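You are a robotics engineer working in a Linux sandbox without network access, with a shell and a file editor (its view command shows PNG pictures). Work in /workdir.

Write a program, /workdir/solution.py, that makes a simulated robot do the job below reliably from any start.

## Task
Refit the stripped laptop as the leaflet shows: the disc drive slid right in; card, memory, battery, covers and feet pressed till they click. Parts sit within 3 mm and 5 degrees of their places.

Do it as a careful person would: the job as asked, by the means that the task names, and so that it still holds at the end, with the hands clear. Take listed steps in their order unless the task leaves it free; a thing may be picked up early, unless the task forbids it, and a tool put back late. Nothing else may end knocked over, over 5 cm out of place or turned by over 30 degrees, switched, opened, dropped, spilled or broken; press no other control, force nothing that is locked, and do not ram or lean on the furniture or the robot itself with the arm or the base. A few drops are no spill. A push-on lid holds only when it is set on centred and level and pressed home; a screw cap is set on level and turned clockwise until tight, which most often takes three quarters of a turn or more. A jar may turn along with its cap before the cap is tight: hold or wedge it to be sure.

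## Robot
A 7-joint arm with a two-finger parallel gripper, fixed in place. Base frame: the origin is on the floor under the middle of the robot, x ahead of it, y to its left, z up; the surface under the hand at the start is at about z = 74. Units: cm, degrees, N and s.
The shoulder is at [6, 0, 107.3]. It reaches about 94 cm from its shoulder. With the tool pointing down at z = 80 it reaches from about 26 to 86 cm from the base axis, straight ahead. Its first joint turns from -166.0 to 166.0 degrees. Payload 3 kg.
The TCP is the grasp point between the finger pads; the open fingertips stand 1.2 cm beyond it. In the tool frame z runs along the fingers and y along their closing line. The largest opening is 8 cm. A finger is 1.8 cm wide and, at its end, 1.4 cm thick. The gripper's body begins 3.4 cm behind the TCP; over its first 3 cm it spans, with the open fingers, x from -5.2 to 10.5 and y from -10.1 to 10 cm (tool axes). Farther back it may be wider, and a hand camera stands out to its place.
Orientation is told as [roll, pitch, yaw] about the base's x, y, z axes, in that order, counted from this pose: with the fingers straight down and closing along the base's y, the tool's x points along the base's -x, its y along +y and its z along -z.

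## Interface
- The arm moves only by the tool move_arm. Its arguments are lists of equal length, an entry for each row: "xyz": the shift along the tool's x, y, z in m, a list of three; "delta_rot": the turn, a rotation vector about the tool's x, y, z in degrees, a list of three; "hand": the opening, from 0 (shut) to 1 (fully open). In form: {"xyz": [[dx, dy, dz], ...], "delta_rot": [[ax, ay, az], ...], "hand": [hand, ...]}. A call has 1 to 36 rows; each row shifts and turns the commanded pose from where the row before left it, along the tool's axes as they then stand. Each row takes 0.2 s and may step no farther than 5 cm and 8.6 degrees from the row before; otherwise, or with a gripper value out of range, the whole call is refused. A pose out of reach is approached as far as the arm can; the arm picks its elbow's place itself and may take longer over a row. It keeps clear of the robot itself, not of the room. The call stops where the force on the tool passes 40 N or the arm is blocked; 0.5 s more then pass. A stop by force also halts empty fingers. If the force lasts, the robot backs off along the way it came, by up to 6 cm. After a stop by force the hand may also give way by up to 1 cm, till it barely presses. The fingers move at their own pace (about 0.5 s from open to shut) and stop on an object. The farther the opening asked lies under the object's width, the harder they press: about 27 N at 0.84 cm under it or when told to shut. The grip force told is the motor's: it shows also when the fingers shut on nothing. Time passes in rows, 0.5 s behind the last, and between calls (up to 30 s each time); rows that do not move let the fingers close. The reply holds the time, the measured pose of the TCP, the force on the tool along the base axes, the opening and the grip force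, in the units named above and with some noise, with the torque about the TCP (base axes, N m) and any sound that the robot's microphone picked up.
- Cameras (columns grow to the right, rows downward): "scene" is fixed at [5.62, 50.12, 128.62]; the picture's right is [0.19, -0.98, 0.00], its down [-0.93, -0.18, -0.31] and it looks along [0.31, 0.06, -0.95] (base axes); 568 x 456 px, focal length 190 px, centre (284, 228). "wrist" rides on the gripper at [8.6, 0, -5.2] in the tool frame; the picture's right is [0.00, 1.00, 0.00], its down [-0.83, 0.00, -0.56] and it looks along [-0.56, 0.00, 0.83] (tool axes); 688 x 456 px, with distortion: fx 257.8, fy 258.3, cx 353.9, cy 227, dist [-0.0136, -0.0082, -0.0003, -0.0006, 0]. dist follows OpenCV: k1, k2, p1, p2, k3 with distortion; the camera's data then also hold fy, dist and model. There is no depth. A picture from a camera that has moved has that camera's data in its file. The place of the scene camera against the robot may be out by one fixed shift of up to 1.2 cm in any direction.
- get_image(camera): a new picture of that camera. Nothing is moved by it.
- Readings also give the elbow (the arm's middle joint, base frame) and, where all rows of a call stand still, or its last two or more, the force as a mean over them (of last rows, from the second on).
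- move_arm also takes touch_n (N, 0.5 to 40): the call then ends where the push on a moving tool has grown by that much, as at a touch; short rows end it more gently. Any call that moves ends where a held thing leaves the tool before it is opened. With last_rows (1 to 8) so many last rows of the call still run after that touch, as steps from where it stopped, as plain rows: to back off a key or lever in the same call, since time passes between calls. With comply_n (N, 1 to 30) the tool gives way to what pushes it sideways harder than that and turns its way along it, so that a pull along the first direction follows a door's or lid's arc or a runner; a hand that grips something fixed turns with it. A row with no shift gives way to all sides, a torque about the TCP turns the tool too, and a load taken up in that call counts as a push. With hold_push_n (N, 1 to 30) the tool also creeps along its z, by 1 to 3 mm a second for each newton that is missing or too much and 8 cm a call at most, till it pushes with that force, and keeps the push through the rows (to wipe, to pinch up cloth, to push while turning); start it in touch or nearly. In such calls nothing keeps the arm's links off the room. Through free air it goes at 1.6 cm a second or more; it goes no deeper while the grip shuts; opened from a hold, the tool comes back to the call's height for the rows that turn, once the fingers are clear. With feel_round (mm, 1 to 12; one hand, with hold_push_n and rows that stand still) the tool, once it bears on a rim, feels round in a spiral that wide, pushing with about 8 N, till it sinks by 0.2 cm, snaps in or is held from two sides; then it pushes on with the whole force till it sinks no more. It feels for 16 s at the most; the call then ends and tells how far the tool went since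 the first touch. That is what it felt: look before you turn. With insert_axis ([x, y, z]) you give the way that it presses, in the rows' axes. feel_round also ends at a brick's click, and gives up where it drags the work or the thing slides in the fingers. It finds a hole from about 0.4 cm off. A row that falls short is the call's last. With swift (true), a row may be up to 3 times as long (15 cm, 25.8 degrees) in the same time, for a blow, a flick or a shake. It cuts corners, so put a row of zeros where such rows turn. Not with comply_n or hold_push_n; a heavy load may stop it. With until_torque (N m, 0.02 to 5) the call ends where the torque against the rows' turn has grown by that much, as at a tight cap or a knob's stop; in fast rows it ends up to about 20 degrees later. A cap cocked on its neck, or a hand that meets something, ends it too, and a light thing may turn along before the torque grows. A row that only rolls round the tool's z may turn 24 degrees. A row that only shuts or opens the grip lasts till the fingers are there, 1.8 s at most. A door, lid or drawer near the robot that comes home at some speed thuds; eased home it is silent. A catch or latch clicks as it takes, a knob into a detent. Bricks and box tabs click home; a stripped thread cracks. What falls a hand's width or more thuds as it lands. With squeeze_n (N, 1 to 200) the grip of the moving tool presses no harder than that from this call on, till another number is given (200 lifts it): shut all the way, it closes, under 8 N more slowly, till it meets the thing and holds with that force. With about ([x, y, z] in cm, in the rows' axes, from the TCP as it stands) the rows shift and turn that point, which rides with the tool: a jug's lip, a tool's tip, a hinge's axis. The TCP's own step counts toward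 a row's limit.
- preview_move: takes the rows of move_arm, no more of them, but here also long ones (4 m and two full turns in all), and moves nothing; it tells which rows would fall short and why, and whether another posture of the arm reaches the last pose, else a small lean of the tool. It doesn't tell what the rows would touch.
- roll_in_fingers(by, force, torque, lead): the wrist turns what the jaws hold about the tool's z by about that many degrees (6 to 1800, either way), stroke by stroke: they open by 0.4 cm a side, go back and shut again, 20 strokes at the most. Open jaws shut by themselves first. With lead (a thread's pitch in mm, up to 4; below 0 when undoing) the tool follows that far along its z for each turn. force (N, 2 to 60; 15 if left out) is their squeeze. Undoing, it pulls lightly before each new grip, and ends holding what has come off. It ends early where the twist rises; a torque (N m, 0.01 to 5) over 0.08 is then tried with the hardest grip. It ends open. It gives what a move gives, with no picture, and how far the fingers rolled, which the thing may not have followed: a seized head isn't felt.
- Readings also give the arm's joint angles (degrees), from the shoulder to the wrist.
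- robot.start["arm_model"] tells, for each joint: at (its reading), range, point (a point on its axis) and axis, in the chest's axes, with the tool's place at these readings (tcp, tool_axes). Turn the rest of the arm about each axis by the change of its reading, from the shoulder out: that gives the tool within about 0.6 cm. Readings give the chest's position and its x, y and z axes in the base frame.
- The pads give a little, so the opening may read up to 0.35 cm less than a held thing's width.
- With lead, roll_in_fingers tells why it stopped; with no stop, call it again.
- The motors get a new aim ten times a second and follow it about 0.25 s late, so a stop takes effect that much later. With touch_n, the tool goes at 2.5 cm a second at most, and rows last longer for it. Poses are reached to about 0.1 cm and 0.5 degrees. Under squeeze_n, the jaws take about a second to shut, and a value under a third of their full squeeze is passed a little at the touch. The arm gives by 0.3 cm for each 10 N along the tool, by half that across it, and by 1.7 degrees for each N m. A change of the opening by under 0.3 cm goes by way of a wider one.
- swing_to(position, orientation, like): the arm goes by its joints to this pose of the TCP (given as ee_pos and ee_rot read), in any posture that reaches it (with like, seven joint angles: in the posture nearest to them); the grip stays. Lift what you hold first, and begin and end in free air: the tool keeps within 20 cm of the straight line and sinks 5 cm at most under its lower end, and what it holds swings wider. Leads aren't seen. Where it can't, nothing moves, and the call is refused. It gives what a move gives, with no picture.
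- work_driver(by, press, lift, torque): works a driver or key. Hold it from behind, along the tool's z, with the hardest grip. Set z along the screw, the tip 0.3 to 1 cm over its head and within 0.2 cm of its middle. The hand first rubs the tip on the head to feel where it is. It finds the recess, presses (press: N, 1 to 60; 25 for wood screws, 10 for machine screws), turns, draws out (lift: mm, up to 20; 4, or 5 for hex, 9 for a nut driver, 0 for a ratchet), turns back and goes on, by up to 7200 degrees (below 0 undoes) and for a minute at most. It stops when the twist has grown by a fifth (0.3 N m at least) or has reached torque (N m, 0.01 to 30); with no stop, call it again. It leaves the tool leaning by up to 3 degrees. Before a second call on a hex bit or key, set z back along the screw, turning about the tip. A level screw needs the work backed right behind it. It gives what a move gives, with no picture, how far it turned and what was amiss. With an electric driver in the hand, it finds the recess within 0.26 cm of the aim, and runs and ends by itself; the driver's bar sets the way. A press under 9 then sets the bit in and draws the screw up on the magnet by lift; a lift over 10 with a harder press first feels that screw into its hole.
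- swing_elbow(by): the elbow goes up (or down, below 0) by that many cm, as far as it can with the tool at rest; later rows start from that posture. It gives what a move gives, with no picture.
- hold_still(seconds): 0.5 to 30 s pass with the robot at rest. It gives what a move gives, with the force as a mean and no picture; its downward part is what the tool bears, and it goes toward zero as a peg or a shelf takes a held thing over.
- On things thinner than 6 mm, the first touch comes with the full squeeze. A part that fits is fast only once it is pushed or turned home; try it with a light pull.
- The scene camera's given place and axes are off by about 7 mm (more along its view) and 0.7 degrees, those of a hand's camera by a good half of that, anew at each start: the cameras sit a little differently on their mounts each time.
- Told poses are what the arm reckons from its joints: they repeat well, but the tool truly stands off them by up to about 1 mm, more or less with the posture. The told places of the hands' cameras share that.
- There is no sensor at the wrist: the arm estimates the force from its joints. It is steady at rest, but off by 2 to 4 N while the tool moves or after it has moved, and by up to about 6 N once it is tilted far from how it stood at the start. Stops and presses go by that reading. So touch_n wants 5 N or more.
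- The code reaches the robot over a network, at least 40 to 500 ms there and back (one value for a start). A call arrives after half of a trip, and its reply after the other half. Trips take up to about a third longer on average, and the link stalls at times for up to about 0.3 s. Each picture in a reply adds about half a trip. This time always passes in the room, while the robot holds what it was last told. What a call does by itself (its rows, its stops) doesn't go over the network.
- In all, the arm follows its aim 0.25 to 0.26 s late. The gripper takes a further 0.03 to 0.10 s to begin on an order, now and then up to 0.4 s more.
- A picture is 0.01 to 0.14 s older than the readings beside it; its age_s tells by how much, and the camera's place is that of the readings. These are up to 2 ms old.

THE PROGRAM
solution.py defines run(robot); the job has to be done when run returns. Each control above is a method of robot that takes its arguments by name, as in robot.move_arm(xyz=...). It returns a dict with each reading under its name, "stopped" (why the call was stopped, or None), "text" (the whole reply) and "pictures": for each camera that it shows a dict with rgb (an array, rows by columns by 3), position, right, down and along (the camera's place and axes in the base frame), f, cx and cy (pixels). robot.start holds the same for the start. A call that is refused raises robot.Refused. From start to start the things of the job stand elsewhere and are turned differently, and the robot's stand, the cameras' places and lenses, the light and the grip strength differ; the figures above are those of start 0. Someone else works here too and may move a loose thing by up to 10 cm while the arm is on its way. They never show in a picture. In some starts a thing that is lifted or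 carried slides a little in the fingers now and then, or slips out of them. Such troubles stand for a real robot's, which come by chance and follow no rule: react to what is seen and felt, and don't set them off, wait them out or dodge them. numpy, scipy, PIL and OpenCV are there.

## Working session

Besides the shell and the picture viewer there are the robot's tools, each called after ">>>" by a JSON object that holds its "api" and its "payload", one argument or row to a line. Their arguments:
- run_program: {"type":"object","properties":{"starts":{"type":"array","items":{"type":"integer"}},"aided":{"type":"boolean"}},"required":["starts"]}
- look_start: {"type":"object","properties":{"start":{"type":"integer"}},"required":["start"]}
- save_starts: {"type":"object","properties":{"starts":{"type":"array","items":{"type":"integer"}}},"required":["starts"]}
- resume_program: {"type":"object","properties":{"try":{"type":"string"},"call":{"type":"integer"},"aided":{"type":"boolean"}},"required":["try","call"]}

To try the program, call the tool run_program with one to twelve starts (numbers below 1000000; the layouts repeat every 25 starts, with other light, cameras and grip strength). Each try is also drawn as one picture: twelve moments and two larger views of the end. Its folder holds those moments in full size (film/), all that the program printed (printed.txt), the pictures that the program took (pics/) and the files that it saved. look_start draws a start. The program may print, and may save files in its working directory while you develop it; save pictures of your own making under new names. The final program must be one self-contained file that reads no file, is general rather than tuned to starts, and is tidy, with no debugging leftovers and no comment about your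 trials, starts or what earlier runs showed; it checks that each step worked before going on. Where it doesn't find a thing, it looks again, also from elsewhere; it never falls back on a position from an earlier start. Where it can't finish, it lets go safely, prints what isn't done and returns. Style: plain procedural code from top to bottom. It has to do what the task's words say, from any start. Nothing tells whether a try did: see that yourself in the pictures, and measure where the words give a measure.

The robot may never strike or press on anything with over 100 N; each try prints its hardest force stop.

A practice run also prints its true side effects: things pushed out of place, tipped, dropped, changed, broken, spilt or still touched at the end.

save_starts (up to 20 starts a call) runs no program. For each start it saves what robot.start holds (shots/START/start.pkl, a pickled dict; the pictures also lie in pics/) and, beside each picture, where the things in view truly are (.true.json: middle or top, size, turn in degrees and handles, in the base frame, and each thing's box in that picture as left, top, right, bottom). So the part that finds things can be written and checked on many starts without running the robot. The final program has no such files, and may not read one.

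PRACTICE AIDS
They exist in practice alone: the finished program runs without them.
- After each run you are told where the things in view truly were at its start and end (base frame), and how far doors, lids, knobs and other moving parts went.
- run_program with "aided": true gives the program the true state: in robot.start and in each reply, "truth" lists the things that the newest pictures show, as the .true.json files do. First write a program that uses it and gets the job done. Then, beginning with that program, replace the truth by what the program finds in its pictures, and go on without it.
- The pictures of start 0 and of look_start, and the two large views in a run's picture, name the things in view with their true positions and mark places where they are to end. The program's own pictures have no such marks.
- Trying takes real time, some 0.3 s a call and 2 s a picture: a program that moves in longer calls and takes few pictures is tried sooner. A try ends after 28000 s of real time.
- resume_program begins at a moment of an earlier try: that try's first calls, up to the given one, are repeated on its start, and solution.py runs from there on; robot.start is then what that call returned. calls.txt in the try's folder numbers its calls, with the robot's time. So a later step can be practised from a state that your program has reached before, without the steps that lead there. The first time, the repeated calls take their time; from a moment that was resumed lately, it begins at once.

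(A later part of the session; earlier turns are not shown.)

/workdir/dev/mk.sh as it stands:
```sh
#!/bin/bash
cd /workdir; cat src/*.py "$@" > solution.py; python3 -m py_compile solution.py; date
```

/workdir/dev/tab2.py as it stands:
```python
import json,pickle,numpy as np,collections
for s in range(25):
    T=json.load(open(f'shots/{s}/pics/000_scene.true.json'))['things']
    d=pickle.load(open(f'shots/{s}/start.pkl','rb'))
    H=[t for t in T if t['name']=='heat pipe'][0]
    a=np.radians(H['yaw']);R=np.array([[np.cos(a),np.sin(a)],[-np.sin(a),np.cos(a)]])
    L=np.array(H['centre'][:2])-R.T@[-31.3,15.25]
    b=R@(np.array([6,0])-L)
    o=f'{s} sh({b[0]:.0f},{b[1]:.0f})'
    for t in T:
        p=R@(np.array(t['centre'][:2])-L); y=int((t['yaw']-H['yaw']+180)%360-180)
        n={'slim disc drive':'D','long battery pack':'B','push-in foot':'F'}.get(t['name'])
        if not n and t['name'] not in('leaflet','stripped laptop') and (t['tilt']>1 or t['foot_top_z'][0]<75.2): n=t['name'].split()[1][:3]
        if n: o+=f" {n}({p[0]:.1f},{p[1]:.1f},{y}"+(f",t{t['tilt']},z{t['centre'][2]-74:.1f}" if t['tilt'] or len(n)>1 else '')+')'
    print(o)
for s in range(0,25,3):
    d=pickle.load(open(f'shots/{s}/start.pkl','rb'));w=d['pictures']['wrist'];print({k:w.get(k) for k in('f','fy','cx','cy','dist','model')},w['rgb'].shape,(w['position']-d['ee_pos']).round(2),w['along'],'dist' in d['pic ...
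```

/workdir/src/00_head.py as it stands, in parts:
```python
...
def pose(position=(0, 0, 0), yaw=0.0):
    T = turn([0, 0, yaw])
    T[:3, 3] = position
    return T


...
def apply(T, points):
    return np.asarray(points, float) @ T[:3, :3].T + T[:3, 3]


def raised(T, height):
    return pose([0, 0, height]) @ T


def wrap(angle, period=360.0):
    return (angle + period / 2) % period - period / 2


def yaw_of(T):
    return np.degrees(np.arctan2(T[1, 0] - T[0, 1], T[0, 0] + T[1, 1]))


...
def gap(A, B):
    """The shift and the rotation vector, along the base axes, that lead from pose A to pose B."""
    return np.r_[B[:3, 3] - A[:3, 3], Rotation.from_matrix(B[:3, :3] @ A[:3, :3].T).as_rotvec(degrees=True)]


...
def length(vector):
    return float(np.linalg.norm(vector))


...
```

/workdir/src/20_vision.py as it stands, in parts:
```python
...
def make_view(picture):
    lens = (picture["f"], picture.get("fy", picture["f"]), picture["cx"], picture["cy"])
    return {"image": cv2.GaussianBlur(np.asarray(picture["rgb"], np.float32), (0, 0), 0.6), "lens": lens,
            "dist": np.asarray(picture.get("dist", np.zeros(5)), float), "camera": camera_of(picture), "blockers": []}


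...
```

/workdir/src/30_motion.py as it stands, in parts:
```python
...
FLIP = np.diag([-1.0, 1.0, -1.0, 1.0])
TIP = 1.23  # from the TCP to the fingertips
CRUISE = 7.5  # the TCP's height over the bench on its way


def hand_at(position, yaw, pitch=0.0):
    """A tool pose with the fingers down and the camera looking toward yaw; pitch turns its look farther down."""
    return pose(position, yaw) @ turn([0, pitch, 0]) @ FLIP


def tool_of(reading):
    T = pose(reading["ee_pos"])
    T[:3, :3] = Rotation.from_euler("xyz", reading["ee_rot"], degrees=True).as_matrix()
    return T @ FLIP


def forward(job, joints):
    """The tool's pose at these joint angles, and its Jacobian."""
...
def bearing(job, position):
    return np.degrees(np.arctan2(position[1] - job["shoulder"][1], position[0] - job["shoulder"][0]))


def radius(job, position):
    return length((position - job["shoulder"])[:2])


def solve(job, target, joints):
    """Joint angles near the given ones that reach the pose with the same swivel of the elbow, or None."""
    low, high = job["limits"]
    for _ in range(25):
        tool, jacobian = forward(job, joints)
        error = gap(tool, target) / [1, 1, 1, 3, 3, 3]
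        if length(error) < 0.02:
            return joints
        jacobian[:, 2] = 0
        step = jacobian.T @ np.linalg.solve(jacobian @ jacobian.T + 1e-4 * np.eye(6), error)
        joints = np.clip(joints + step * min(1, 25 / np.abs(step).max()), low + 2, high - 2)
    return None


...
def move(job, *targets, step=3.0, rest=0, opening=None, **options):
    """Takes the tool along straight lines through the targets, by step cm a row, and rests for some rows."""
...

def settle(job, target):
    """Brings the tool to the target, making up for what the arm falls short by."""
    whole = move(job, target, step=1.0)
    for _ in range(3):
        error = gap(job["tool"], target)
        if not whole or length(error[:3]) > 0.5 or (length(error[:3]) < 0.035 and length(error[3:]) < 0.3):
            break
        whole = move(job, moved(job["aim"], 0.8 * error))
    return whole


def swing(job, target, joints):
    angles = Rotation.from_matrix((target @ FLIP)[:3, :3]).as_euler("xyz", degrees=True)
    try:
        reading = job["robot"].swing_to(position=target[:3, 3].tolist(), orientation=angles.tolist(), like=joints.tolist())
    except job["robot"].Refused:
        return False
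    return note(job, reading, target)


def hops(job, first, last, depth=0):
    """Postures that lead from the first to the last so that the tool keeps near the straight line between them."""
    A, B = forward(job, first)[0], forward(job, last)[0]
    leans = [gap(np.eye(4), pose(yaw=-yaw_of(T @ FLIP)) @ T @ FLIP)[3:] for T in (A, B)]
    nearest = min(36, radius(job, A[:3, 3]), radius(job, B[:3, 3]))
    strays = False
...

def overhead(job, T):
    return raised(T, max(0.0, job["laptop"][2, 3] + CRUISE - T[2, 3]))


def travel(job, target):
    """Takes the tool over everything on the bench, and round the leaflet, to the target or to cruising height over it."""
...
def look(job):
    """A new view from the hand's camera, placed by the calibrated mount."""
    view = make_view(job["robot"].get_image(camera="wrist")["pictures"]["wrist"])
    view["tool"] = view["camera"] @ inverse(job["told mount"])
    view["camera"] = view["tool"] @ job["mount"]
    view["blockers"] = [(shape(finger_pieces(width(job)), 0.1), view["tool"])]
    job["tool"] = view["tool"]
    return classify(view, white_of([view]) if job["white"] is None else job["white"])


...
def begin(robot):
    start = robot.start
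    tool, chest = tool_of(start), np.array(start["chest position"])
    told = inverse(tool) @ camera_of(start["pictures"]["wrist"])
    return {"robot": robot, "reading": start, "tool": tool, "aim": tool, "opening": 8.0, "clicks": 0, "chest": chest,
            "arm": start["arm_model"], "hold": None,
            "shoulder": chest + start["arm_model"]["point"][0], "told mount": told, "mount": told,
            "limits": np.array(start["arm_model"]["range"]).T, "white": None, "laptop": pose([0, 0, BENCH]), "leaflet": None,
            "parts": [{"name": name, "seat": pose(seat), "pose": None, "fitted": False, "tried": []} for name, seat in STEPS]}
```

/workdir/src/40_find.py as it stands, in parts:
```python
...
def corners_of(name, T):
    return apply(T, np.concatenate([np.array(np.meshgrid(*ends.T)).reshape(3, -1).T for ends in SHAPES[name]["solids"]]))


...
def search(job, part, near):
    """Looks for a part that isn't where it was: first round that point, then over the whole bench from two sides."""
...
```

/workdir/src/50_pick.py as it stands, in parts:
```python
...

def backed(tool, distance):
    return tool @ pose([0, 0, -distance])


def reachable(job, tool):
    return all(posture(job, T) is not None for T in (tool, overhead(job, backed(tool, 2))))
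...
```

>>> {"api": "run_program", "payload": {
  "starts": [21],
  "aided": true
}}

```text
start 21: the program ran to its end; ended at 85 s after 90 calls; force stops 0; side effects: none; picture: runs/016_start21/film.png
truly, at the start (base frame, cm): laptop processor middle [31.2, -14.4, 75.5], turned -89.0 degrees; heat pipe middle [58.7, 40.3, 75.9], turned -90.0 degrees; laptop fan middle [31.3, -22.5, 75.8], turned -90.0 degrees; small solid-state disk middle [40.7, -29.2, 75.7], turned 0.0 degrees; slim disc drive middle [36.5, 37.1, 76.2], turned -90.0 degrees; wireless card middle [31.3, -30.0, 75.5], turned -90.0 degrees; laptop memory stick middle [40.1, -14.6, 75.4], turned -84.0 degrees; laptop memory stick middle [40.6, -21.9, 75.4], turned -99.0 degrees; long battery pack middle [36.1, 58.1, 75.1], turned -157.0 degrees; vented bay cover middle [49.7, 37.2, 75.8], turned -90.0 degrees; plain bay cover middle [56.6, -21.5, 75.8], turned -92.0 degrees; push-in foot middle [33.0, -36.9, 74.8], turned -137.0 degrees; push-in foot middle [47.8, -18.9, 75.1], turned 180.0 degrees; stripped laptop middle [43.5, 9.0, 75.6], turned -90.0 degrees
truly, at the end (base frame, cm): laptop processor middle [31.2, -14.4, 75.5], turned -89.0 degrees; heat pipe middle [58.7, 40.3, 75.9], turned -90.0 degrees; laptop fan middle [31.3, -22.5, 75.8], turned -90.0 degrees; small solid-state disk middle [40.7, -29.2, 75.7], turned 0.0 degrees; slim disc drive middle [36.5, 37.1, 76.2], turned -90.0 degrees; wireless card middle [31.3, -30.0, 75.5], turned -90.0 degrees; laptop memory stick middle [40.1, -14.6, 75.4], turned -84.0 degrees; laptop memory stick middle [40.6, -21.9, 75.4], turned -99.0 degrees; long battery pack middle [36.1, 58.1, 75.1], turned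 -157.0 degrees; vented bay cover middle [49.7, 37.2, 75.8], turned -90.0 degrees; plain bay cover middle [56.6, -21.5, 75.8], turned -92.0 degrees; push-in foot middle [33.0, -36.9, 74.8], turned -137.0 degrees; push-in foot middle [47.8, -18.9, 75.1], turned 180.0 degrees; stripped laptop middle [43.5, 9.0, 75.6], turned -90.0 degrees; leaflet middle [79.9, 13.6, 87.3], turned -90.0 degrees
5 cmd [0.1 0.2 0.3 0.4 0.5 0.6 0.7 0.8 0.7 0.6 0.5 0.4 0.3 0.2 0.1 0.  0.1 0.  0.1 0.2 0.1 0. ]
  got [-0.2  0.3  0.3  0.3  0.3  0.3  0.9  0.8  0.8  0.8  0.3  0.3  0.3  0.3  0.3 -0.2 -0.2 -0.2 -0.2  0.3  0.3 -0.2]
1 cmd [0.03 0.05 0.08 0.1  0.12 0.15 0.18 0.2  0.18 0.15 0.12 0.1  0.08 0.05 0.03 0.   0.03 0.   0.03 0.05 0.03 0.  ]
  got [-0.02 -0.02  0.07  0.07  0.07  0.13  0.12  0.21  0.2   0.2   0.11  0.12  0.06  0.07  0.07 -0.03 -0.02 -0.02 -0.02  0.06  0.06 -0.03]
2 cmd [0.03 0.05 0.08 0.1  0.12 0.15 0.18 0.2  0.18 0.15 0.12 0.1  0.08 0.05 0.03 0.   0.03 0.   0.03 0.05 0.03 0.  ]
  got [ 0.01  0.01  0.13  0.11  0.12  0.11  0.21  0.2   0.21  0.21  0.09  0.1   0.1   0.1  -0.01  0.01  0.01  0.01  0.01  0.01  0.01  0.01]
0 cmd [0.03 0.05 0.08 0.1  0.12 0.15 0.18 0.2  0.18 0.15 0.12 0.1  0.08 0.05 0.03 0.   0.03 0.   0.03 0.05 0.03 0.  ]
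  got [-0.02  0.04  0.03  0.11  0.11  0.11  0.11  0.11  0.11  0.11  0.11  0.11  0.11  0.05  0.05  0.05  0.05  0.05  0.05  0.05  0.05  0.05]
```

```bash
cd /workdir && python3 dev/tab2.py | head -25 | cut -c1-230 && cat > dev/e10.py <<'E'
np.set_printoptions(suppress=True,linewidth=250,precision=2)
def run(robot):
    job=begin(robot)
    def at(r,z,y): return hand_at([*(job['shoulder'][:2]+[r,-3]),74+z],y)
    for y in(0,90):
        travel(job,at(40,11,y))
        for r,z in((34,8),(31,7),(29,6.5),(27,6.5),(25,6.5),(23,6),(21,6),(25,6.5),(40,11)):
            t=job['reading']['time'];T=at(r,z,y);ok=move(job,T,step=1.0);R=job['reading']
            print(y,r,z,ok,'%.1f'%(R['time']-t),gap(T,job['tool']),R['joint angles'],R['elbow'],[k[:50] for k in R if k.startswith('out')])
    job['opening']=8;travel(job,at(40,11,0))
    r=robot.preview_move(xyz=[[.17,0,.05],[.05,0,0]],delta_rot=[[0,0,0]]*2,hand=[1,1]);print({k:v for k,v in r.items()})
E
dev/mk.sh dev/e10.py
```

```text
0 sh(23,-44) D(-28.1,-7.0,0) car(39.1,-11.1,-3,t37,z1.3) B(-47.6,-4.4,175,t1,z1.2) F(20.3,33.6,-136) F(41.5,-17.9,-19,t90,z0.7)
1 sh(10,-39) pro(25.5,-12.4,2,t29,z1.3) D(-27.8,-10.5,19) car(37.8,-12.7,14,t35,z1.2) B(-49.2,-6.5,111,t2,z1.1) F(13.8,16.2,164) F(3.3,16.5,-68)
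2 sh(9,-38) D(-30.2,-8.2,94) B(-49.0,-7.4,153) F(0.5,18.7,177) F(-5.2,16.9,109)
3 sh(13,-54) pro(24.2,-7.6,2,t0,z0.5) D(-28.1,-7.0,0) car(37.7,-12.3,0,t37,z1.2) mem(29.9,0.9,5,t13,z1.2) B(-42.3,0.5,96) F(27.4,25.0,-179) F(17.1,-14.4,101)
4 sh(8,-49) D(-28.1,-7.0,0) B(-46.7,-6.5,-105,t3,z1.2) F(24.0,5.2,-5) F(15.2,16.3,-136)
5 sh(3,-44) D(-28.1,-7.0,0) B(-49.7,-5.1,-56,t1,z1.1) F(3.5,21.2,-58) F(23.5,27.6,167)
6 sh(8,-49) D(-26.1,-10.3,-171) mem(29.7,0.3,13,t15,z1.3) B(-51.7,-7.2,99) F(41.4,5.1,151) F(46.1,-1.9,-22)
7 sh(13,-54) pro(25.3,-12.3,-2,t30,z1.3) D(-30.2,-9.5,161) B(-47.9,-5.9,-119,t2,z1.2) F(25.5,4.4,-1) F(10.5,-16.5,-116)
8 sh(8,-49) D(-29.6,-10.3,-171) mem(25.1,2.7,-16,t9,z1.0) mem(30.7,0.9,-2,t13,z1.2) B(-45.1,-0.4,84,t5,z1.2) F(17.3,-15.7,-49) F(44.3,-10.8,5)
9 sh(18,-44) D(-25.2,-7.2,-92) mem(25.0,0.1,-10,t16,z1.4) mem(30.2,0.7,1,t14,z1.2) B(-48.9,-7.3,-3) F(13.7,14.2,-29) F(30.9,28.6,51)
10 sh(13,-49) D(-29.8,-10.4,-92) car(38.5,-9.6,15,t0,z0.5) B(-49.0,-5.8,-115,t2,z1.1) F(7.1,19.1,-19) F(15.5,18.6,-8)
11 sh(4,-38) pro(23.8,-9.9,4,t21,z1.1) D(-29.5,-9.7,-5) car(37.6,-12.0,-1,t33,z1.1) B(-45.6,-5.3,-117,t2,z1.2) F(31.7,4.3,-73) F(23.2,23.5,-51)
12 sh(8,-54) D(-28.1,-7.0,0) car(39.1,-10.5,2,t26,z1.1) mem(31.1,0.3,-8,t15,z1.3) B(-51.7,1.0,82) F(0.7,15.5,55) F(36.9,-17.8,131)
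13 sh(3,-49) D(-28.1,-7.0,0) car(36.7,-12.0,-4,t0,z0.5) mem(24.8,0.2,-13,t16,z1.3) B(-41.8,-0.6,88) F(-14.0,15.9,-166) F(38.9,6.0,125)
14 sh(10,-39) pro(25.8,-12.5,-7,t24,z1.2) D(-27.6,-11.3,-108) B(-51.0,-7.9,106) F(6.0,16.1,39) F(43.8,-13.7,-78)
15 sh(-0,-44) D(-28.1,-7.0,0) B(-52.1,-4.8,-87) F(14.3,15.3,169) F(10.9,-15.1,-39)
16 sh(14,-37) pro(24.0,-8.2,2,t0,z0.5) D(-28.1,-7.0,0) car(37.7,-12.6,1,t35,z1.2) B(-51.2,1.3,90) F(-6.3,20.1,58) F(33.8,5.5,-86)
17 sh(14,-37) pro(24.3,-10.8,0,t32,z1.3) D(-24.9,-10.2,178) car(39.3,-10.7,-1,t30,z1.1) mem(25.0,1.6,-16,t11,z1.1) B(-48.1,-5.3,71,t2,z1.1) F(6.9,-15.1,169) F(6.9,18.8,-51)
18 sh(13,-49) D(-28.8,-11.4,-17) car(36.6,-12.2,-3,t0,z0.5) B(-49.0,-2.2,-119,t2,z1.1) F(25.8,28.2,-170) F(3.5,22.2,-47)
19 sh(13,-54) pro(25.4,-12.5,2,t29,z1.3) D(-34.2,-8.0,-94,t8,z1.9) mem(29.7,-0.0,13,t17,z1.4) B(-49.0,-8.2,111,t2,z1.1) F(45.9,9.9,-128) F(21.9,4.6,119)
20 sh(8,-59) D(-26.7,-11.5,83) mem(30.9,2.6,-4,t10,z1.0) B(-41.2,-5.0,90) F(44.7,-7.7,23) F(-2.3,19.5,-50)
21 sh(9,-37) D(-28.1,-7.0,0) B(-49.1,-7.3,-67,t2,z1.1) F(45.9,-10.5,-47) F(27.9,4.3,-90)
22 sh(13,-54) D(-28.1,-7.0,0) car(38.8,-10.5,5,t27,z1.1) B(-48.0,-5.5,60,t2,z1.2) F(-2.2,19.5,-13) F(42.2,10.2,68)
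23 sh(8,-54) D(-28.1,-7.0,0) B(-51.5,-3.6,-171) F(0.1,18.2,135) F(44.1,12.4,6)
24 sh(18,-54) D(-24.7,-10.5,-180) mem(30.3,0.5,8,t14,z1.3) B(-44.2,-8.0,-132) F(17.8,16.5,-50) F(26.3,21.5,16)
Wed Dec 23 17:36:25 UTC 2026
```

>>> {"api": "run_program", "payload": {
  "starts": [21],
  "aided": true
}}

```text
start 21: the program ran to its end; ended at 54 s after 31 calls; force stops 0; side effects: none; picture: runs/017_start21/film.png
truly, at the start (base frame, cm): laptop processor middle [31.2, -14.4, 75.5], turned -89.0 degrees; heat pipe middle [58.7, 40.3, 75.9], turned -90.0 degrees; laptop fan middle [31.3, -22.5, 75.8], turned -90.0 degrees; small solid-state disk middle [40.7, -29.2, 75.7], turned 0.0 degrees; slim disc drive middle [36.5, 37.1, 76.2], turned -90.0 degrees; wireless card middle [31.3, -30.0, 75.5], turned -90.0 degrees; laptop memory stick middle [40.1, -14.6, 75.4], turned -84.0 degrees; laptop memory stick middle [40.6, -21.9, 75.4], turned -99.0 degrees; long battery pack middle [36.1, 58.1, 75.1], turned -157.0 degrees; vented bay cover middle [49.7, 37.2, 75.8], turned -90.0 degrees; plain bay cover middle [56.6, -21.5, 75.8], turned -92.0 degrees; push-in foot middle [33.0, -36.9, 74.8], turned -137.0 degrees; push-in foot middle [47.8, -18.9, 75.1], turned 180.0 degrees; stripped laptop middle [43.5, 9.0, 75.6], turned -90.0 degrees
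truly, at the end (base frame, cm): laptop processor middle [31.2, -14.4, 75.5], turned -89.0 degrees; heat pipe middle [58.7, 40.3, 75.9], turned -90.0 degrees; laptop fan middle [31.3, -22.5, 75.8], turned -90.0 degrees; small solid-state disk middle [40.7, -29.2, 75.7], turned 0.0 degrees; slim disc drive middle [36.5, 37.1, 76.2], turned -90.0 degrees; wireless card middle [31.3, -30.0, 75.5], turned -90.0 degrees; laptop memory stick middle [40.1, -14.6, 75.4], turned -84.0 degrees; laptop memory stick middle [40.6, -21.9, 75.4], turned -99.0 degrees; long battery pack middle [36.1, 58.1, 75.1], turned -157.0 degrees; vented bay cover middle [49.7, 37.2, 75.8], turned -90.0 degrees; plain bay cover middle [56.6, -21.5, 75.8], turned -92.0 degrees; push-in foot middle [33.0, -36.9, 74.8], turned -137.0 degrees; push-in foot middle [47.8, -18.9, 75.1], turned 180.0 degrees; stripped laptop middle [43.5, 9.0, 75.6], turned -90.0 degrees; leaflet middle [79.9, 13.6, 87.3], turned -90.0 degrees
 by 1.0 cm and 0.0 degrees; no clear posture reaches the last pose from here; it does with the tool turned by [-11.0, 11.0, 0.0] degrees about the base axes)', 'would fall short': 'row 1, 2 (row 1: joint 4 at its end (1 is at the shoulder); short by 1.0 cm and 0.0 degrees; no clear posture reaches the last pose from here; it does with the tool turned by [-11.0, 11.0, 0.0] degrees about the base axes)', 'truth': [{'name': 'laptop processor', 'centre': [31.2, -14.4, 75.5], 'size': [3.5, 3.5, 0.3], 'yaw': -89.0, 'tilt': 0, 'foot_top_z': [75.3, 75.6]}, {'name': 'heat pipe', 'centre': [58.7, 40.3, 75.9], 'size': [16.0, 4.9, 1.2], 'yaw': -90.0, 'tilt': 0, 'foot_top_z': [75.3, 76.5]}, {'name': 'laptop fan', 'centre': [31.3, -22.5, 75.8], 'size': [4.8, 4.8, 1.0], 'yaw': -90.0, 'tilt': 0,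 'foot_top_z': [75.3, 76.3]}, {'name': 'small solid-state disk', 'centre': [40.7, -29.2, 75.7], 'size': [7.8, 5.4, 0.8], 'yaw': 0.0, 'tilt': 0, 'foot_top_z': [75.3, 76.1]}, {'name': 'slim disc drive', 'centre': [36.5, 37.1, 76.2], 'size': [13.4, 13.2, 1.4], 'yaw': -90.0, 'tilt': 0, 'foot_top_z': [75.5, 76.9]}, {'name': 'wireless card', 'centre': [31.3, -30.0, 75.5], 'size': [2.7, 3.0, 0.3], 'yaw': -90.0, 'tilt': 0, 'foot_top_z': [75.3, 75.6]}, {'name': 'laptop memory stick', 'centre': [40.1, -14.6, 75.4], 'size': [3.0, 6.8, 0.3], 'yaw': -84.0, 'tilt': 0, 'foot_top_z': [75.3, 75.6]}, {'name': 'laptop memory stick', 'centre': [40.6, -21.9, 75.4], 'size': [3.0, 6.8, 0.3], 'yaw': -99.0, 'tilt': 0, 'foot_top_z': [75.3, 75.6]}, {'name': 'long battery pack', 'centre': [36.1, 58.1, 75.1], 'size': [20.4, 4.7, 1.9], 'yaw': -157.0, 'tilt': 2, 'foot_top_z': [74.0, 76.3]}, {'name': 'vented bay cover', 'centre': [49.7, 37.2, 75.8], 'size': [18.9, 7.3, 1.1], 'yaw': -90.0, 'tilt': 0, 'foot_top_z': [75.3, 76.4]}, {'name': 'plain bay cover', 'centre': [56.6, -21.5, 75.8], 'size': [18.9, 8.1, 1.1], 'yaw': -92.0, 'tilt': 0, 'foot_top_z': [75.3, 76.4]}, {'name': 'push-in foot', 'centre': [33.0, -36.9, 74.8], 'size': [2.4, 1.4, 1.6], 'yaw': -137.0, 'tilt': 0, 'foot_top_z': [74.0, 75.6]}, {'name': 'push-in foot', 'centre': [47.8, -18.9, 75.1], 'size': [2.4, 1.4, 1.6], 'yaw': 180.0, 'tilt': 0, 'foot_top_z': [74.3, 75.9]}, {'name': 'stripped laptop', 'centre': [43.5, 9.0, 75.6], 'size': [33.4, 22.8, 3.2], 'yaw': -90.0, 'tilt': 0, 'foot_top_z': [74.0, 77.2]}, {'name': 'leaflet', 'centre': [79.9, 13.6, 87.3], 'size': [42.0, 19.3, 26.5], 'yaw': -90.0, 'tilt': 0, 'foot_top_z': [74.0, 100.5]}], 'pictures': {}}
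```

```bash
cd /workdir && head -18 runs/017_start21/printed.txt | cut -c1-220
```

```text
0 34 8 True 2.1 [-0.01  0.    0.    0.    0.   -0.1 ] [-4.8, 2.0, -0.2, 166.1, 0.2, 11.9, -5.1] [15.3, -0.8, 138.59] []
0 31 7 True 1.5 [ 0.01  0.03  0.04  0.    0.   -0.1 ] [-5.1, 1.4, -0.4, 170.9, 0.2, 7.7, -5.6] [15.0, -0.81, 138.71] []
0 29 6.5 True 1.5 [ 0.06 -0.04 -0.1   0.    0.   -0.1 ] [-5.3, 1.4, -0.5, 173.8, 0.3, 4.8, -6.1] [15.0, -0.9, 138.7] []
0 27 6.5 False 0.9 [ 2.08 -0.04 -0.09  0.    0.   -0.1 ] [-5.3, 1.4, -0.6, 173.8, 0.3, 4.8, -6.1] [15.0, -0.9, 138.7] ['out of reach, approached as far as the arm can']
0 25 6.5 True 4.5 [-0.05  0.04  0.04  0.1  -0.1   0.  ] [102.4, 24.8, -82.7, 172.7, 81.8, 24.8, -60.4] [11.0, 15.6, 135.61] []
0 23 6 False 1.3 [0.7  0.03 0.18 0.1  0.4  0.3 ] [106.3, 36.6, -81.5, 173.8, 89.5, 36.4, -63.1] [8.3, 21.3, 131.89] ['out of reach, approached as far as the arm can']
0 21 6 False 0.9 [ 2.74 -0.01  0.08  0.1   0.4   0.3 ] [105.7, 36.6, -80.9, 173.6, 89.8, 36.3, -63.4] [8.51, 21.28, 131.89] ['out of reach, approached as far as the arm can']
0 25 6.5 True 1.1 [-0.12  0.   -0.02 -0.2   0.   -0.2 ] [105.2, 37.2, -81.8, 172.3, 87.8, 36.6, -61.7] [8.6, 21.5, 131.79] []
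0 40 11 True 3.9 [-0.05 -0.02  0.05 -0.3   0.1  -0.1 ] [87.7, 43.0, -81.9, 150.2, 67.2, 46.8, -49.7] [15.0, 22.12, 129.59] []
90 34 8 True 2.0 [-0.02 -0.03 -0.03  0.1  -0.3  -0.1 ] [-0.3, 2.1, -4.5, 166.3, 1.3, 11.3, -95.9] [15.4, -0.7, 138.59] []
90 31 7 True 1.6 [ 0.01 -0.03  0.04 -0.   -0.4  -0.1 ] [-0.6, 1.5, -4.6, 171.0, 1.5, 7.1, -96.6] [14.99, -0.81, 138.71] []
90 29 6.5 True 1.4 [ 0.06 -0.05 -0.1  -0.1   0.1  -0.  ] [-0.7, 1.4, -5.0, 173.7, 0.5, 5.0, -96.2] [14.99, -0.81, 138.71] []
90 27 6.5 False 1.0 [ 2.09 -0.05 -0.09 -0.1   0.1  -0.  ] [-0.7, 1.4, -5.0, 173.7, 0.4, 5.0, -96.1] [14.99, -0.81, 138.71] ['out of reach, approached as far as the arm can']
90 25 6.5 True 4.3 [-0.02  0.03  0.    0.    0.   -0.  ] [102.7, 27.7, -82.3, 172.5, 83.3, 27.6, -151.0] [10.5, 17.09, 134.8] []
90 23 6 False 1.3 [ 0.75  0.03  0.12 -0.1   0.   -0.  ] [105.9, 35.9, -81.0, 173.7, 90.2, 35.3, -153.3] [8.51, 21.09, 132.1] ['out of reach, approached as far as the arm can']
90 21 6 False 0.9 [ 2.76  0.04  0.12  0.    0.   -0.  ] [105.9, 35.8, -81.0, 173.7, 90.2, 35.3, -153.3] [8.52, 21.01, 132.21] ['out of reach, approached as far as the arm can']
90 25 6.5 True 1.1 [-0.02 -0.02  0.04  0.    0.   -0.  ] [105.0, 36.4, -82.1, 172.3, 87.2, 36.1, -151.9] [8.8, 21.1, 132.1] []
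90 40 11 True 3.9 [ 0.01 -0.06  0.03 -0.1   0.1  -0.  ] [87.4, 42.9, -81.8, 150.1, 67.2, 46.9, -140.0] [15.2, 22.01, 129.59] []
```

```bash
cd /workdir && python3 - <<'E'
import re
p='src/30_motion.py';s=open(p).read()
def sub(name,new):
    global s
    m=re.search(r'^def %s\(.*?(?=^def |^# ---|\Z)'%name,s,re.S|re.M);assert m,name
    s=s[:m.start()]+new.strip('\n')+'\n\n\n'*bool(new.strip())+s[m.end():]
open('dev/ed.py','w').write('''import re
class F:
    def __init__(s,p): import glob; s.p=glob.glob('/workdir/src/%s*'%p)[0] if p[0].isdigit() else p; s.s=open(s.p).read()
    def fn(s,name,new):
        m=re.search(r'^def %s\\(.*?(?=^def |^# ---|^[A-Z]+ = |\\Z)'%name,s.s,re.S|re.M);assert m,name
        s.s=s.s[:m.start()]+(new.strip('\\n')+'\\n\\n\\n' if new.strip() else '')+s.s[m.end():];return s.w()
    def rep(s,a,b):
        assert s.s.count(a)==1,(s.s.count(a),a);s.s=s.s.replace(a,b);return s.w()
    def w(s): open(s.p,'w').write(s.s);return s
''')
exec(open('dev/ed.py').read())
f=F('30')
f.rep('''CRUISE = 7.5  # the TCP's height over the bench on its way
''','''CRUISE = 7.5  # the TCP's height over the bench on the empty hand's way
DOWN = np.array([0.0, 0.0, -1.0])
''')
f.rep("low + 2, high - 2)","low + 0.5, high - 0.5)")
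f.rep('''def tool_of(reading):''','''def backed(tool, distance):
    return tool @ pose([0, 0, -distance])


def tool_of(reading):''')
f.fn('posture','''
def posture(job, *targets):
    """Joint angles for the first pose from which the arm can go on through the others, and how easy that is (0 to 7).

    An easy posture has the elbow up and is well away from joint limits and singular postures.
    """
    low, high = job["limits"]
    toward, middle = bearing(job, targets[0][:3, 3]), (low[6] + high[6]) / 2
    best, best_ease = None, 0.0
    for swivel in (0, -25, 25, -55, 55, -82, 82):
        roll = middle + wrap(toward - yaw_of(targets[0] @ FLIP) + 0.5 * swivel - middle)
        path, ease = [np.array([toward - swivel, 25, swivel, 140, -0.7 * swivel, 35, roll])], 7 - abs(swivel) / 60
        for target in targets:
            path.append(solve(job, target, path[-1]) if ease > best_ease else None)
            if path[-1] is None:
                break
            room = np.minimum(path[-1] - low, high - path[-1]) - [4, 4, 4, 0.8, 4, 4, 4]
            freedom = np.degrees(np.linalg.svd(forward(job, path[-1])[1])[1][-1])
            ease = min(ease, min(freedom, 4) + min(room.min() / 3, 3) - abs(swivel) / 60) if room.min() > 0 else 0
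        else:
            if ease > best_ease:
                best, best_ease = path[1], ease
    return best, best_ease
''')
f.fn('note','''
def listen(job, reading):
    """Counts the parts that are heard to snap home, less those that pop out again."""
    heard = str(reading.get("heard", ""))
    job["clicks"] += heard.count("snap") + heard.count("click") - heard.count("pop")


def note(job, reading, aim):
    """Keeps a reply and the commanded pose; tells whether the move ran to its end."""
    whole = not reading["stopped"] and not any(key.startswith("out of reach") for key in reading)
    job["reading"], job["tool"] = reading, tool_of(reading)
    job["aim"] = aim if whole else job["tool"]
    listen(job, reading)
    return whole
''')
f.fn('settle','''
def settle(job, target):
    """Brings the tool to the target, making up for what the arm falls short by."""
    whole = move(job, target, step=0.5, touch_n=8)
    for _ in range(3):
        error = gap(job["tool"], target)[:3]
        if not whole or length(error) > 0.5 or length(error * [1, 1, 0.7]) < 0.05:
            break
        whole = move(job, pose(0.7 * error) @ job["aim"])
    return whole


def ease_in(job, target, way, first, last=0.0, give=0.2):
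    """Takes the tool along the way in short stages, from first to last cm before the target; gives what is left.

    It ends early at a click, or where the tool is held back so that the arm gives by so many cm (about 3 N a mm).
    """
    clicks, stages = job["clicks"], int(np.ceil((first - last) / 0.28))
    whole = settle(job, pose(-way * first) @ target)
    for left in np.linspace(first, last, stages + 1)[:-1]:
        if not whole or (target - job["tool"])[:3, 3] @ way > left + give or job["clicks"] > clicks:
            break
        whole = move(job, pose(way * (first - last) / stages) @ job["aim"], step=0.15)
    return (target - job["tool"])[:3, 3] @ way
''')
f.fn('overhead','''
def way_down(job, target, height):
    """Poses that lead down toward the target from cruising height; they keep the wrist well out from the shoulder."""
    over = raised(target, max(0.0, job["laptop"][2, 3] + height - target[2, 3]))
    wrist = backed(over, 21)[:3, 3]
    if radius(job, wrist) > 33:
        return [over]
    gate = pose(pose(yaw=bearing(job, wrist))[:3, 0] * (35 - radius(job, wrist))) @ over
    return [gate, raised(over, -min(over[2, 3] - target[2, 3], 1.4 if job["hold"] is None else 0.0))]


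def cruise(job, tool):
    """The TCP's height at which the hand, turned like this, takes what it holds safely over everything."""
    if job["hold"] is None:
        return CRUISE
    corners = corners_of(job["held"]["name"], tool @ job["hold"]) - tool[:3, 3]
    top = max([3.2] + [corners_of(part["name"], part["seat"])[:, 2].max() for part in job["parts"] if part["fitted"]])
    return top + 1.3 + max(TIP + 0.3, np.max(0.09 * np.linalg.norm(corners[:, :2], axis=1) - corners[:, 2]))


def swings(job, start, ends):
    """The postures by which the arm swings from where it is, round the leaflet, to the first of the ends; or None."""
    stops, path = [ends], [np.array(job["reading"]["joint angles"])]
    if job["leaflet"] is not None:
        behind = pose(yaw=yaw_of(job["leaflet"]))[:3, 1]
        for T in (ends[0], start):
            depth = (T - job["leaflet"])[:3, 3] @ behind + 12
            if depth > 0:
                stops.insert(0, [pose(-behind * (depth + 1)) @ T])
    for stop in stops:
        joints = posture(job, *stop)[0]
        leg = None if joints is None else hops(job, path[-1], joints)
        if leg is None:
            return None
        path += leg
    return path[1:]
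''')
f.fn('travel','''
def travel(job, target, *later):
    """Takes the tool over everything on the bench to the target or over it, in a posture that suits the later poses."""
    down = way_down(job, target, cruise(job, target))
    if posture(job, *down, target, *later)[0] is None:
        return False
    up = way_down(job, job["aim"], cruise(job, job["aim"]))[::-1]
    if length(gap(job["aim"], up[-1])) > 0.2 and not move(job, *up, step=1.5):
        return False
    path = swings(job, job["aim"], [*down, target, *later])
    if path is None:
        spot = apply(pose([*job["shoulder"][:2], job["aim"][2, 3] + 4], bearing(job, job["aim"][:3, 3])), [44, 0, 0])
        if move(job, raised(job["aim"], 4), pose(spot - job["aim"][:3, 3]) @ job["aim"], step=2):
            path = swings(job, job["aim"], [*down, target, *later])
    if path is None or not all(swing(job, forward(job, joints)[0], joints) for joints in path[:-1]):
        return False
    return swing(job, down[0], path[-1]) and (len(down) == 1 or move(job, down[1], step=1.5))
''')
f.rep('''    view = make_view(job["robot"].get_image(camera="wrist")["pictures"]["wrist"])
''','''    reading = job["robot"].get_image(camera="wrist")
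    listen(job, reading)
    view = make_view(reading["pictures"]["wrist"])
''')
f.rep('''"arm": start["arm_model"], "hold": None,''','''"arm": start["arm_model"], "held": None, "hold": None,''')
E
grep -h "heard" runs/014_start21/log.txt | sed -E "s/.*'heard', '([^']*)'.*/\1/" | sort | uniq -c; sed -n 367,421p runs/014_start21/log.txt | cut -c1-150; sed -n 538,575p runs/014_start21/log.txt | cut -c1-150
```

```text
      2 pop
      5 snap
===== 7 drive call 298
#302 mo t440 [-14.98  -3.57   9.99  -0.2   -0.    50.45] F [-1.  -0.6 -0.7] w 7.99
#305 mo t444 [-15.    -3.54   9.99   0.1    0.2  125.35] F [-0.1 -0.6 -1.5] w 7.99
laptop [43.4   8.95 74.  ] -90.25 s 0.74 (v303,v306) True
locate drive
  #308 mo t448 [-28.11  -7.07  11.97   0.     9.1  101.05] F [-0.6 -0.2 -0.7] w 7.99
  #311 mo t452 [ -28.1    -7.05   11.97    0.1     8.9  -179.06] F [ 0.1 -0.3 -0.6] w 7.99
  pin drive ([-28.07  -7.04   1.49  -0.48  -0.4    0.01],0.79) (v309,v312)
-> locate (v309,v312)
start_drive drive
  grip drive [  16.49  -49.71  -72.67    0.      0.   -179.75] 0.55 2.00
    #314 mo t458 [-34.53 -14.33   5.07  -0.4    0.5   90.05] F [ 1.  -0.2  0.5] w 2.0
    -> refit ([-28.05  -7.02   1.49  -0.38  -0.33  -0.13],0.90)
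    #316 mo t459 [-34.48 -14.24   4.49  -0.4    0.5   90.05] F [ 0.9 -1.   0.7] w 2.0
    #317 mo t460 [-34.53 -14.33   4.36  -0.4    0.5   89.55] F [ 0.4 -1.4  1. ] w 2.0
    #318 mo t461 [-34.41 -14.32   4.41   0.     0.2   90.15] F [-0.1 -0.7  0.6] w 2.0
    #319 mo t462 [-34.44 -14.31   4.42  -0.4    0.5   89.55] F [ 0.7 -0.5  0.4] w 2.0
    #320 mo t464 [-34.39 -14.35   2.79  -0.4    0.5   89.65] F [1.2 0.5 1.7] w 2.0
    #321 mo t465 [-34.51 -14.29   2.83  -0.4    0.5   89.65] F [1.  0.1 1.4] w 2.0
    #322 mo t466 [-34.41 -14.37   2.8   -0.4    0.5   90.15] F [ 0.5 -0.3  0.4] w 2.0
    #323 mo t467 [-34.46 -14.33   2.79   0.     0.2   90.15] F [ 0.6 -0.5  0.5] w 2.0
    #324 mo t468 [-34.46 -14.31   2.83  -0.4    0.5   89.55] F [ 0.5 -0.6  0.4] w 2.0
    #325 mo t470 [-34.49 -14.28   2.91  -0.5    0.5   89.65] F [ 0.3 -0.8  0.9] w 0.43
  -> grip True
  #326 mo t475 [-31.91 -10.94   4.07   0.     0.2   89.55] F [ 0.1 -0.6 -2.4] w 0.43
  held [ 7.37 -6.45 -1.34  0.09 -0.04 -0.  ] yaw -89.6 s 0.46 at [-25.36  -3.65   2.65  -0.18   0.11  -0.  ] v327 True
  #328 mo t478 [-30.69 -10.95   2.91  -0.1   -0.1   89.75] F [-0.8  0.4  0.6] w 0.43
  held [ 7.38 -6.38 -1.42  0.06  0.13 -0.  ] yaw -89.1 s 0.87 at [-24.23  -3.64   1.52  -0.05  -0.04   0.61] v329 True
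  #330 mo t479 [-30.42 -10.87   2.92  -0.1    0.    89.15] F [-0.1 -0.1 -0.5] w 0.43
  held [ 7.41 -6.36 -1.43 -0.02  0.16 -0.  ] yaw -89.0 s 0.87 at [-23.9   -3.54   1.53  -0.09  -0.12   0.18] v331 True
  #332 mo t483 [-27.02 -10.91   2.92   0.     0.    89.15] F [-1.6 -0.2 -0.6] w 0.43
  #333 mo t485 [-27.03 -10.91   2.92  -0.1    0.    89.15] F [-1.7 -0.1 -0.4] w 1.92
  #334 mo t487 [-27.04 -10.94   5.08  -0.1    0.    89.15] F [-0.4 -0.6 -0.5] w 1.92
-> start_drive None
#335 mo t488 [-27.   -10.99   7.41  -0.1    0.    89.15] F [ 0.1 -0.8 -1.3] w 1.92
#337 mo t491 [-15.    -3.55  10.02  -0.1    0.    50.35] F [ 0.1 -1.9  1.3] w 7.99
#340 mo t495 [-15.    -3.6   10.02  -0.2    0.   125.55] F [-0.8  0.6  0.5] w 7.99
laptop [43.39  8.98 74.02] -90.27 s 0.77 (v338,v341) True
locate drive
  #343 mo t498 [-20.51  -3.58  12.    -0.     8.9   91.37] F [-0.8 -2.2 -2.4] w 7.99
  #346 mo t501 [-20.48  -3.55  12.     0.1    8.7  171.36] F [ 0.2  0.5 -0.7] w 7.99
  pin drive ([-20.54  -3.62   1.47  -0.65   0.07   0.23],0.71) (v344,v347)
-> locate (v344,v347)
push_drive drive
  #353 mo t513 [-28.79  -3.58   4.81  -0.2   -0.1    0.07] F [-0.   0.1  1.2] w 1.19
  #354 mo t515 [-28.81  -3.61   3.05  -0.2   -0.1    0.07] F [-1.   0.2 -0.1] w 1.19
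  #355 mo t521 [-18.67  -3.56   3.05  -0.2   -0.1    0.07] F [ 0.3 -0.4  0.4] w 1.19
  #356 mo t523 [-18.08  -3.61   3.08  -0.2   -0.1    0.07] F [-0.3  0.4 -0.2] w 1.19
  #357 mo t524 [-18.83  -3.62   3.06  -0.2   -0.1    0.07] F [ 1.   0.9 -0.2] w 1.19
-> push_drive None
#358 mo t526 [-18.85  -3.6    7.47  -0.1    0.     0.07] F [ 2.1 -0.6 -0.6] w 1.19
#364 mo t539 [-19.03  -3.59   7.97  -0.2    0.2   29.67] F [1.  1.1 0.5] w 7.99
#367 mo t542 [-19.    -3.61   7.98  -0.1    0.    79.77] F [-0.5 -0.3 -0.9] w 7.99
laptop [43.39  8.92 74.01] -90.23 s 0.82 (v365,v368) True
===== 8 vented cover call 368
===== 10 battery call 465
locate battery
  #470 mo t679 [-49.01  -7.6   12.01   0.1    8.7  112.91] F [-0.3  0.1 -0.8] w 7.99
  #473 mo t683 [ -49.03   -7.56   12.      0.1     8.9  -166.99] F [ 0.4 -0.1 -0.3] w 7.99
  pin battery ([-48.91  -7.57   0.25   3.88  -1.01 -66.96],0.88) (v471,v474)
-> locate (v471,v474)
grasp (0, '[-49.08  -7.6    2.67  -3.88   1.01 113.04]', 6.55, 'lift', np.float64(0.0))
grip battery [  9.28 -43.28 -71.57   0.     0.   -89.58] 4.75 6.55
  #476 mo t689 [-49.26  -7.63   4.78  -3.9    1.1  113.06] F [-0.5  0.1 -2.3] w 6.59
  -> refit ([-48.96  -7.51   0.24   3.87  -1.02 -67.09],0.79)
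  #478 mo t690 [-49.22  -7.46   4.23  -3.9    1.   113.06] F [-0.9  0.7 -2. ] w 6.59
  #479 mo t691 [-49.26  -7.59   4.25  -3.9    1.1  113.06] F [-0.7  1.2 -2.7] w 6.59
  #480 mo t692 [-49.28  -7.6    4.34  -3.9    1.1  112.56] F [-0.5  1.  -2.6] w 6.59
  #481 mo t693 [-49.23  -7.48   4.22  -3.9    1.1  113.06] F [-1.2  0.8 -2.8] w 6.59
  #482 mo t695 [-49.14  -7.5    2.61  -3.9    1.1  113.06] F [-0.1 -1.3 -0.9] w 6.59
  #483 mo t696 [-49.14  -7.5    2.62  -3.9    1.1  113.06] F [ 0.2 -1.1 -1.1] w 6.59
  #484 mo t697 [-49.13  -7.5    2.71  -3.9    1.1  113.06] F [-0.5 -1.5 -1.2] w 6.59
  #485 mo t698 [-49.13  -7.5    2.71  -3.9    1.1  112.56] F [-0.3 -1.3 -0.6] w 6.59
  #486 mo t699 [-49.15  -7.51   2.61  -3.9    1.1  113.06] F [-1.  -1.8 -0.9] w 6.59
  #487 mo t701 [-49.11  -7.6    2.57  -3.7    0.7  112.94] F [-0.5 -2.  -0.5] w 4.7
-> grip True
#488 mo t704 [-49.13  -7.55   5.11  -3.7    0.7  112.94] F [ 0.9  0.2 -5.3] w 4.7
held [ 0.09  0.06 -2.38  1.56  0.13 -0.  ] yaw 179.9 s 0.81 at [-49.07  -7.46   2.73   2.11  -0.82 -67.14] v489 True
put_in battery
  #490 mo t706 [-49.11  -7.6    7.44  -3.7    0.7  112.94] F [ 1.  -1.1 -4.2] w 4.7
  held [ 0.09  0.06 -2.38  1.87  0.14 -0.  ] yaw 179.8 s 0.81 at [-0.03  8.92  5.09 -0.5   0.01  0.09] v493 True
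  laptop [43.35  8.79 74.03] -90.48 s 0.78 (v493) True
  #494 mo t712 [   0.04    9.01    5.82   -1.9     0.1  -179.82] F [ 0.5 -1.1 -4.4] w 4.7
  #495 mo t713 [   0.15    8.99    5.83   -2.1    -0.4  -179.83] F [ 0.1 -0.9 -4.4] w 4.7
  #496 mo t714 [   0.11    9.03    5.86   -1.8     0.1  -179.82] F [ 0.3 -0.8 -4.6] w 4.7
  #497 mo t715 [   0.07    9.03    5.81   -1.8    -0.4  -179.73] F [ 0.8 -0.2 -4.3] w 4.7
  held [ 0.08  0.07 -2.38  2.02  0.13  0.  ] yaw 179.9 s 0.77 at [-0.08  8.94  3.46 -0.37  0.19  0.14] v498 True
  laptop [43.34  8.95 74.02] -90.59 s 0.87 (v498) True
  #499 mo t716 [   0.06    8.97    5.84   -2.1    -0.   -179.61] F [ 0.   0.  -4.1] w 4.7
  #500 mo t717 [  0.1    9.05   5.83  -2.1   -0.1  179.89] F [ 0.3 -0.4 -3.1] w 4.7
  #501 mo t718 [  0.1    9.05   5.82  -2.1   -0.1  179.89] F [ 0.1 -0.2 -3.3] w 4.7
  #502 mo t719 [   0.09    8.99    5.84   -1.7    -0.3  -179.61] F [-0.6  0.1 -3.7] w 4.7
  #503 mo t722 [   0.01    9.      4.49   -1.7    -0.4  -179.71] F [-1.   0.6 -1.7] w 4.7 ('stopped in row 12', "the force on the tool changed by as m
```

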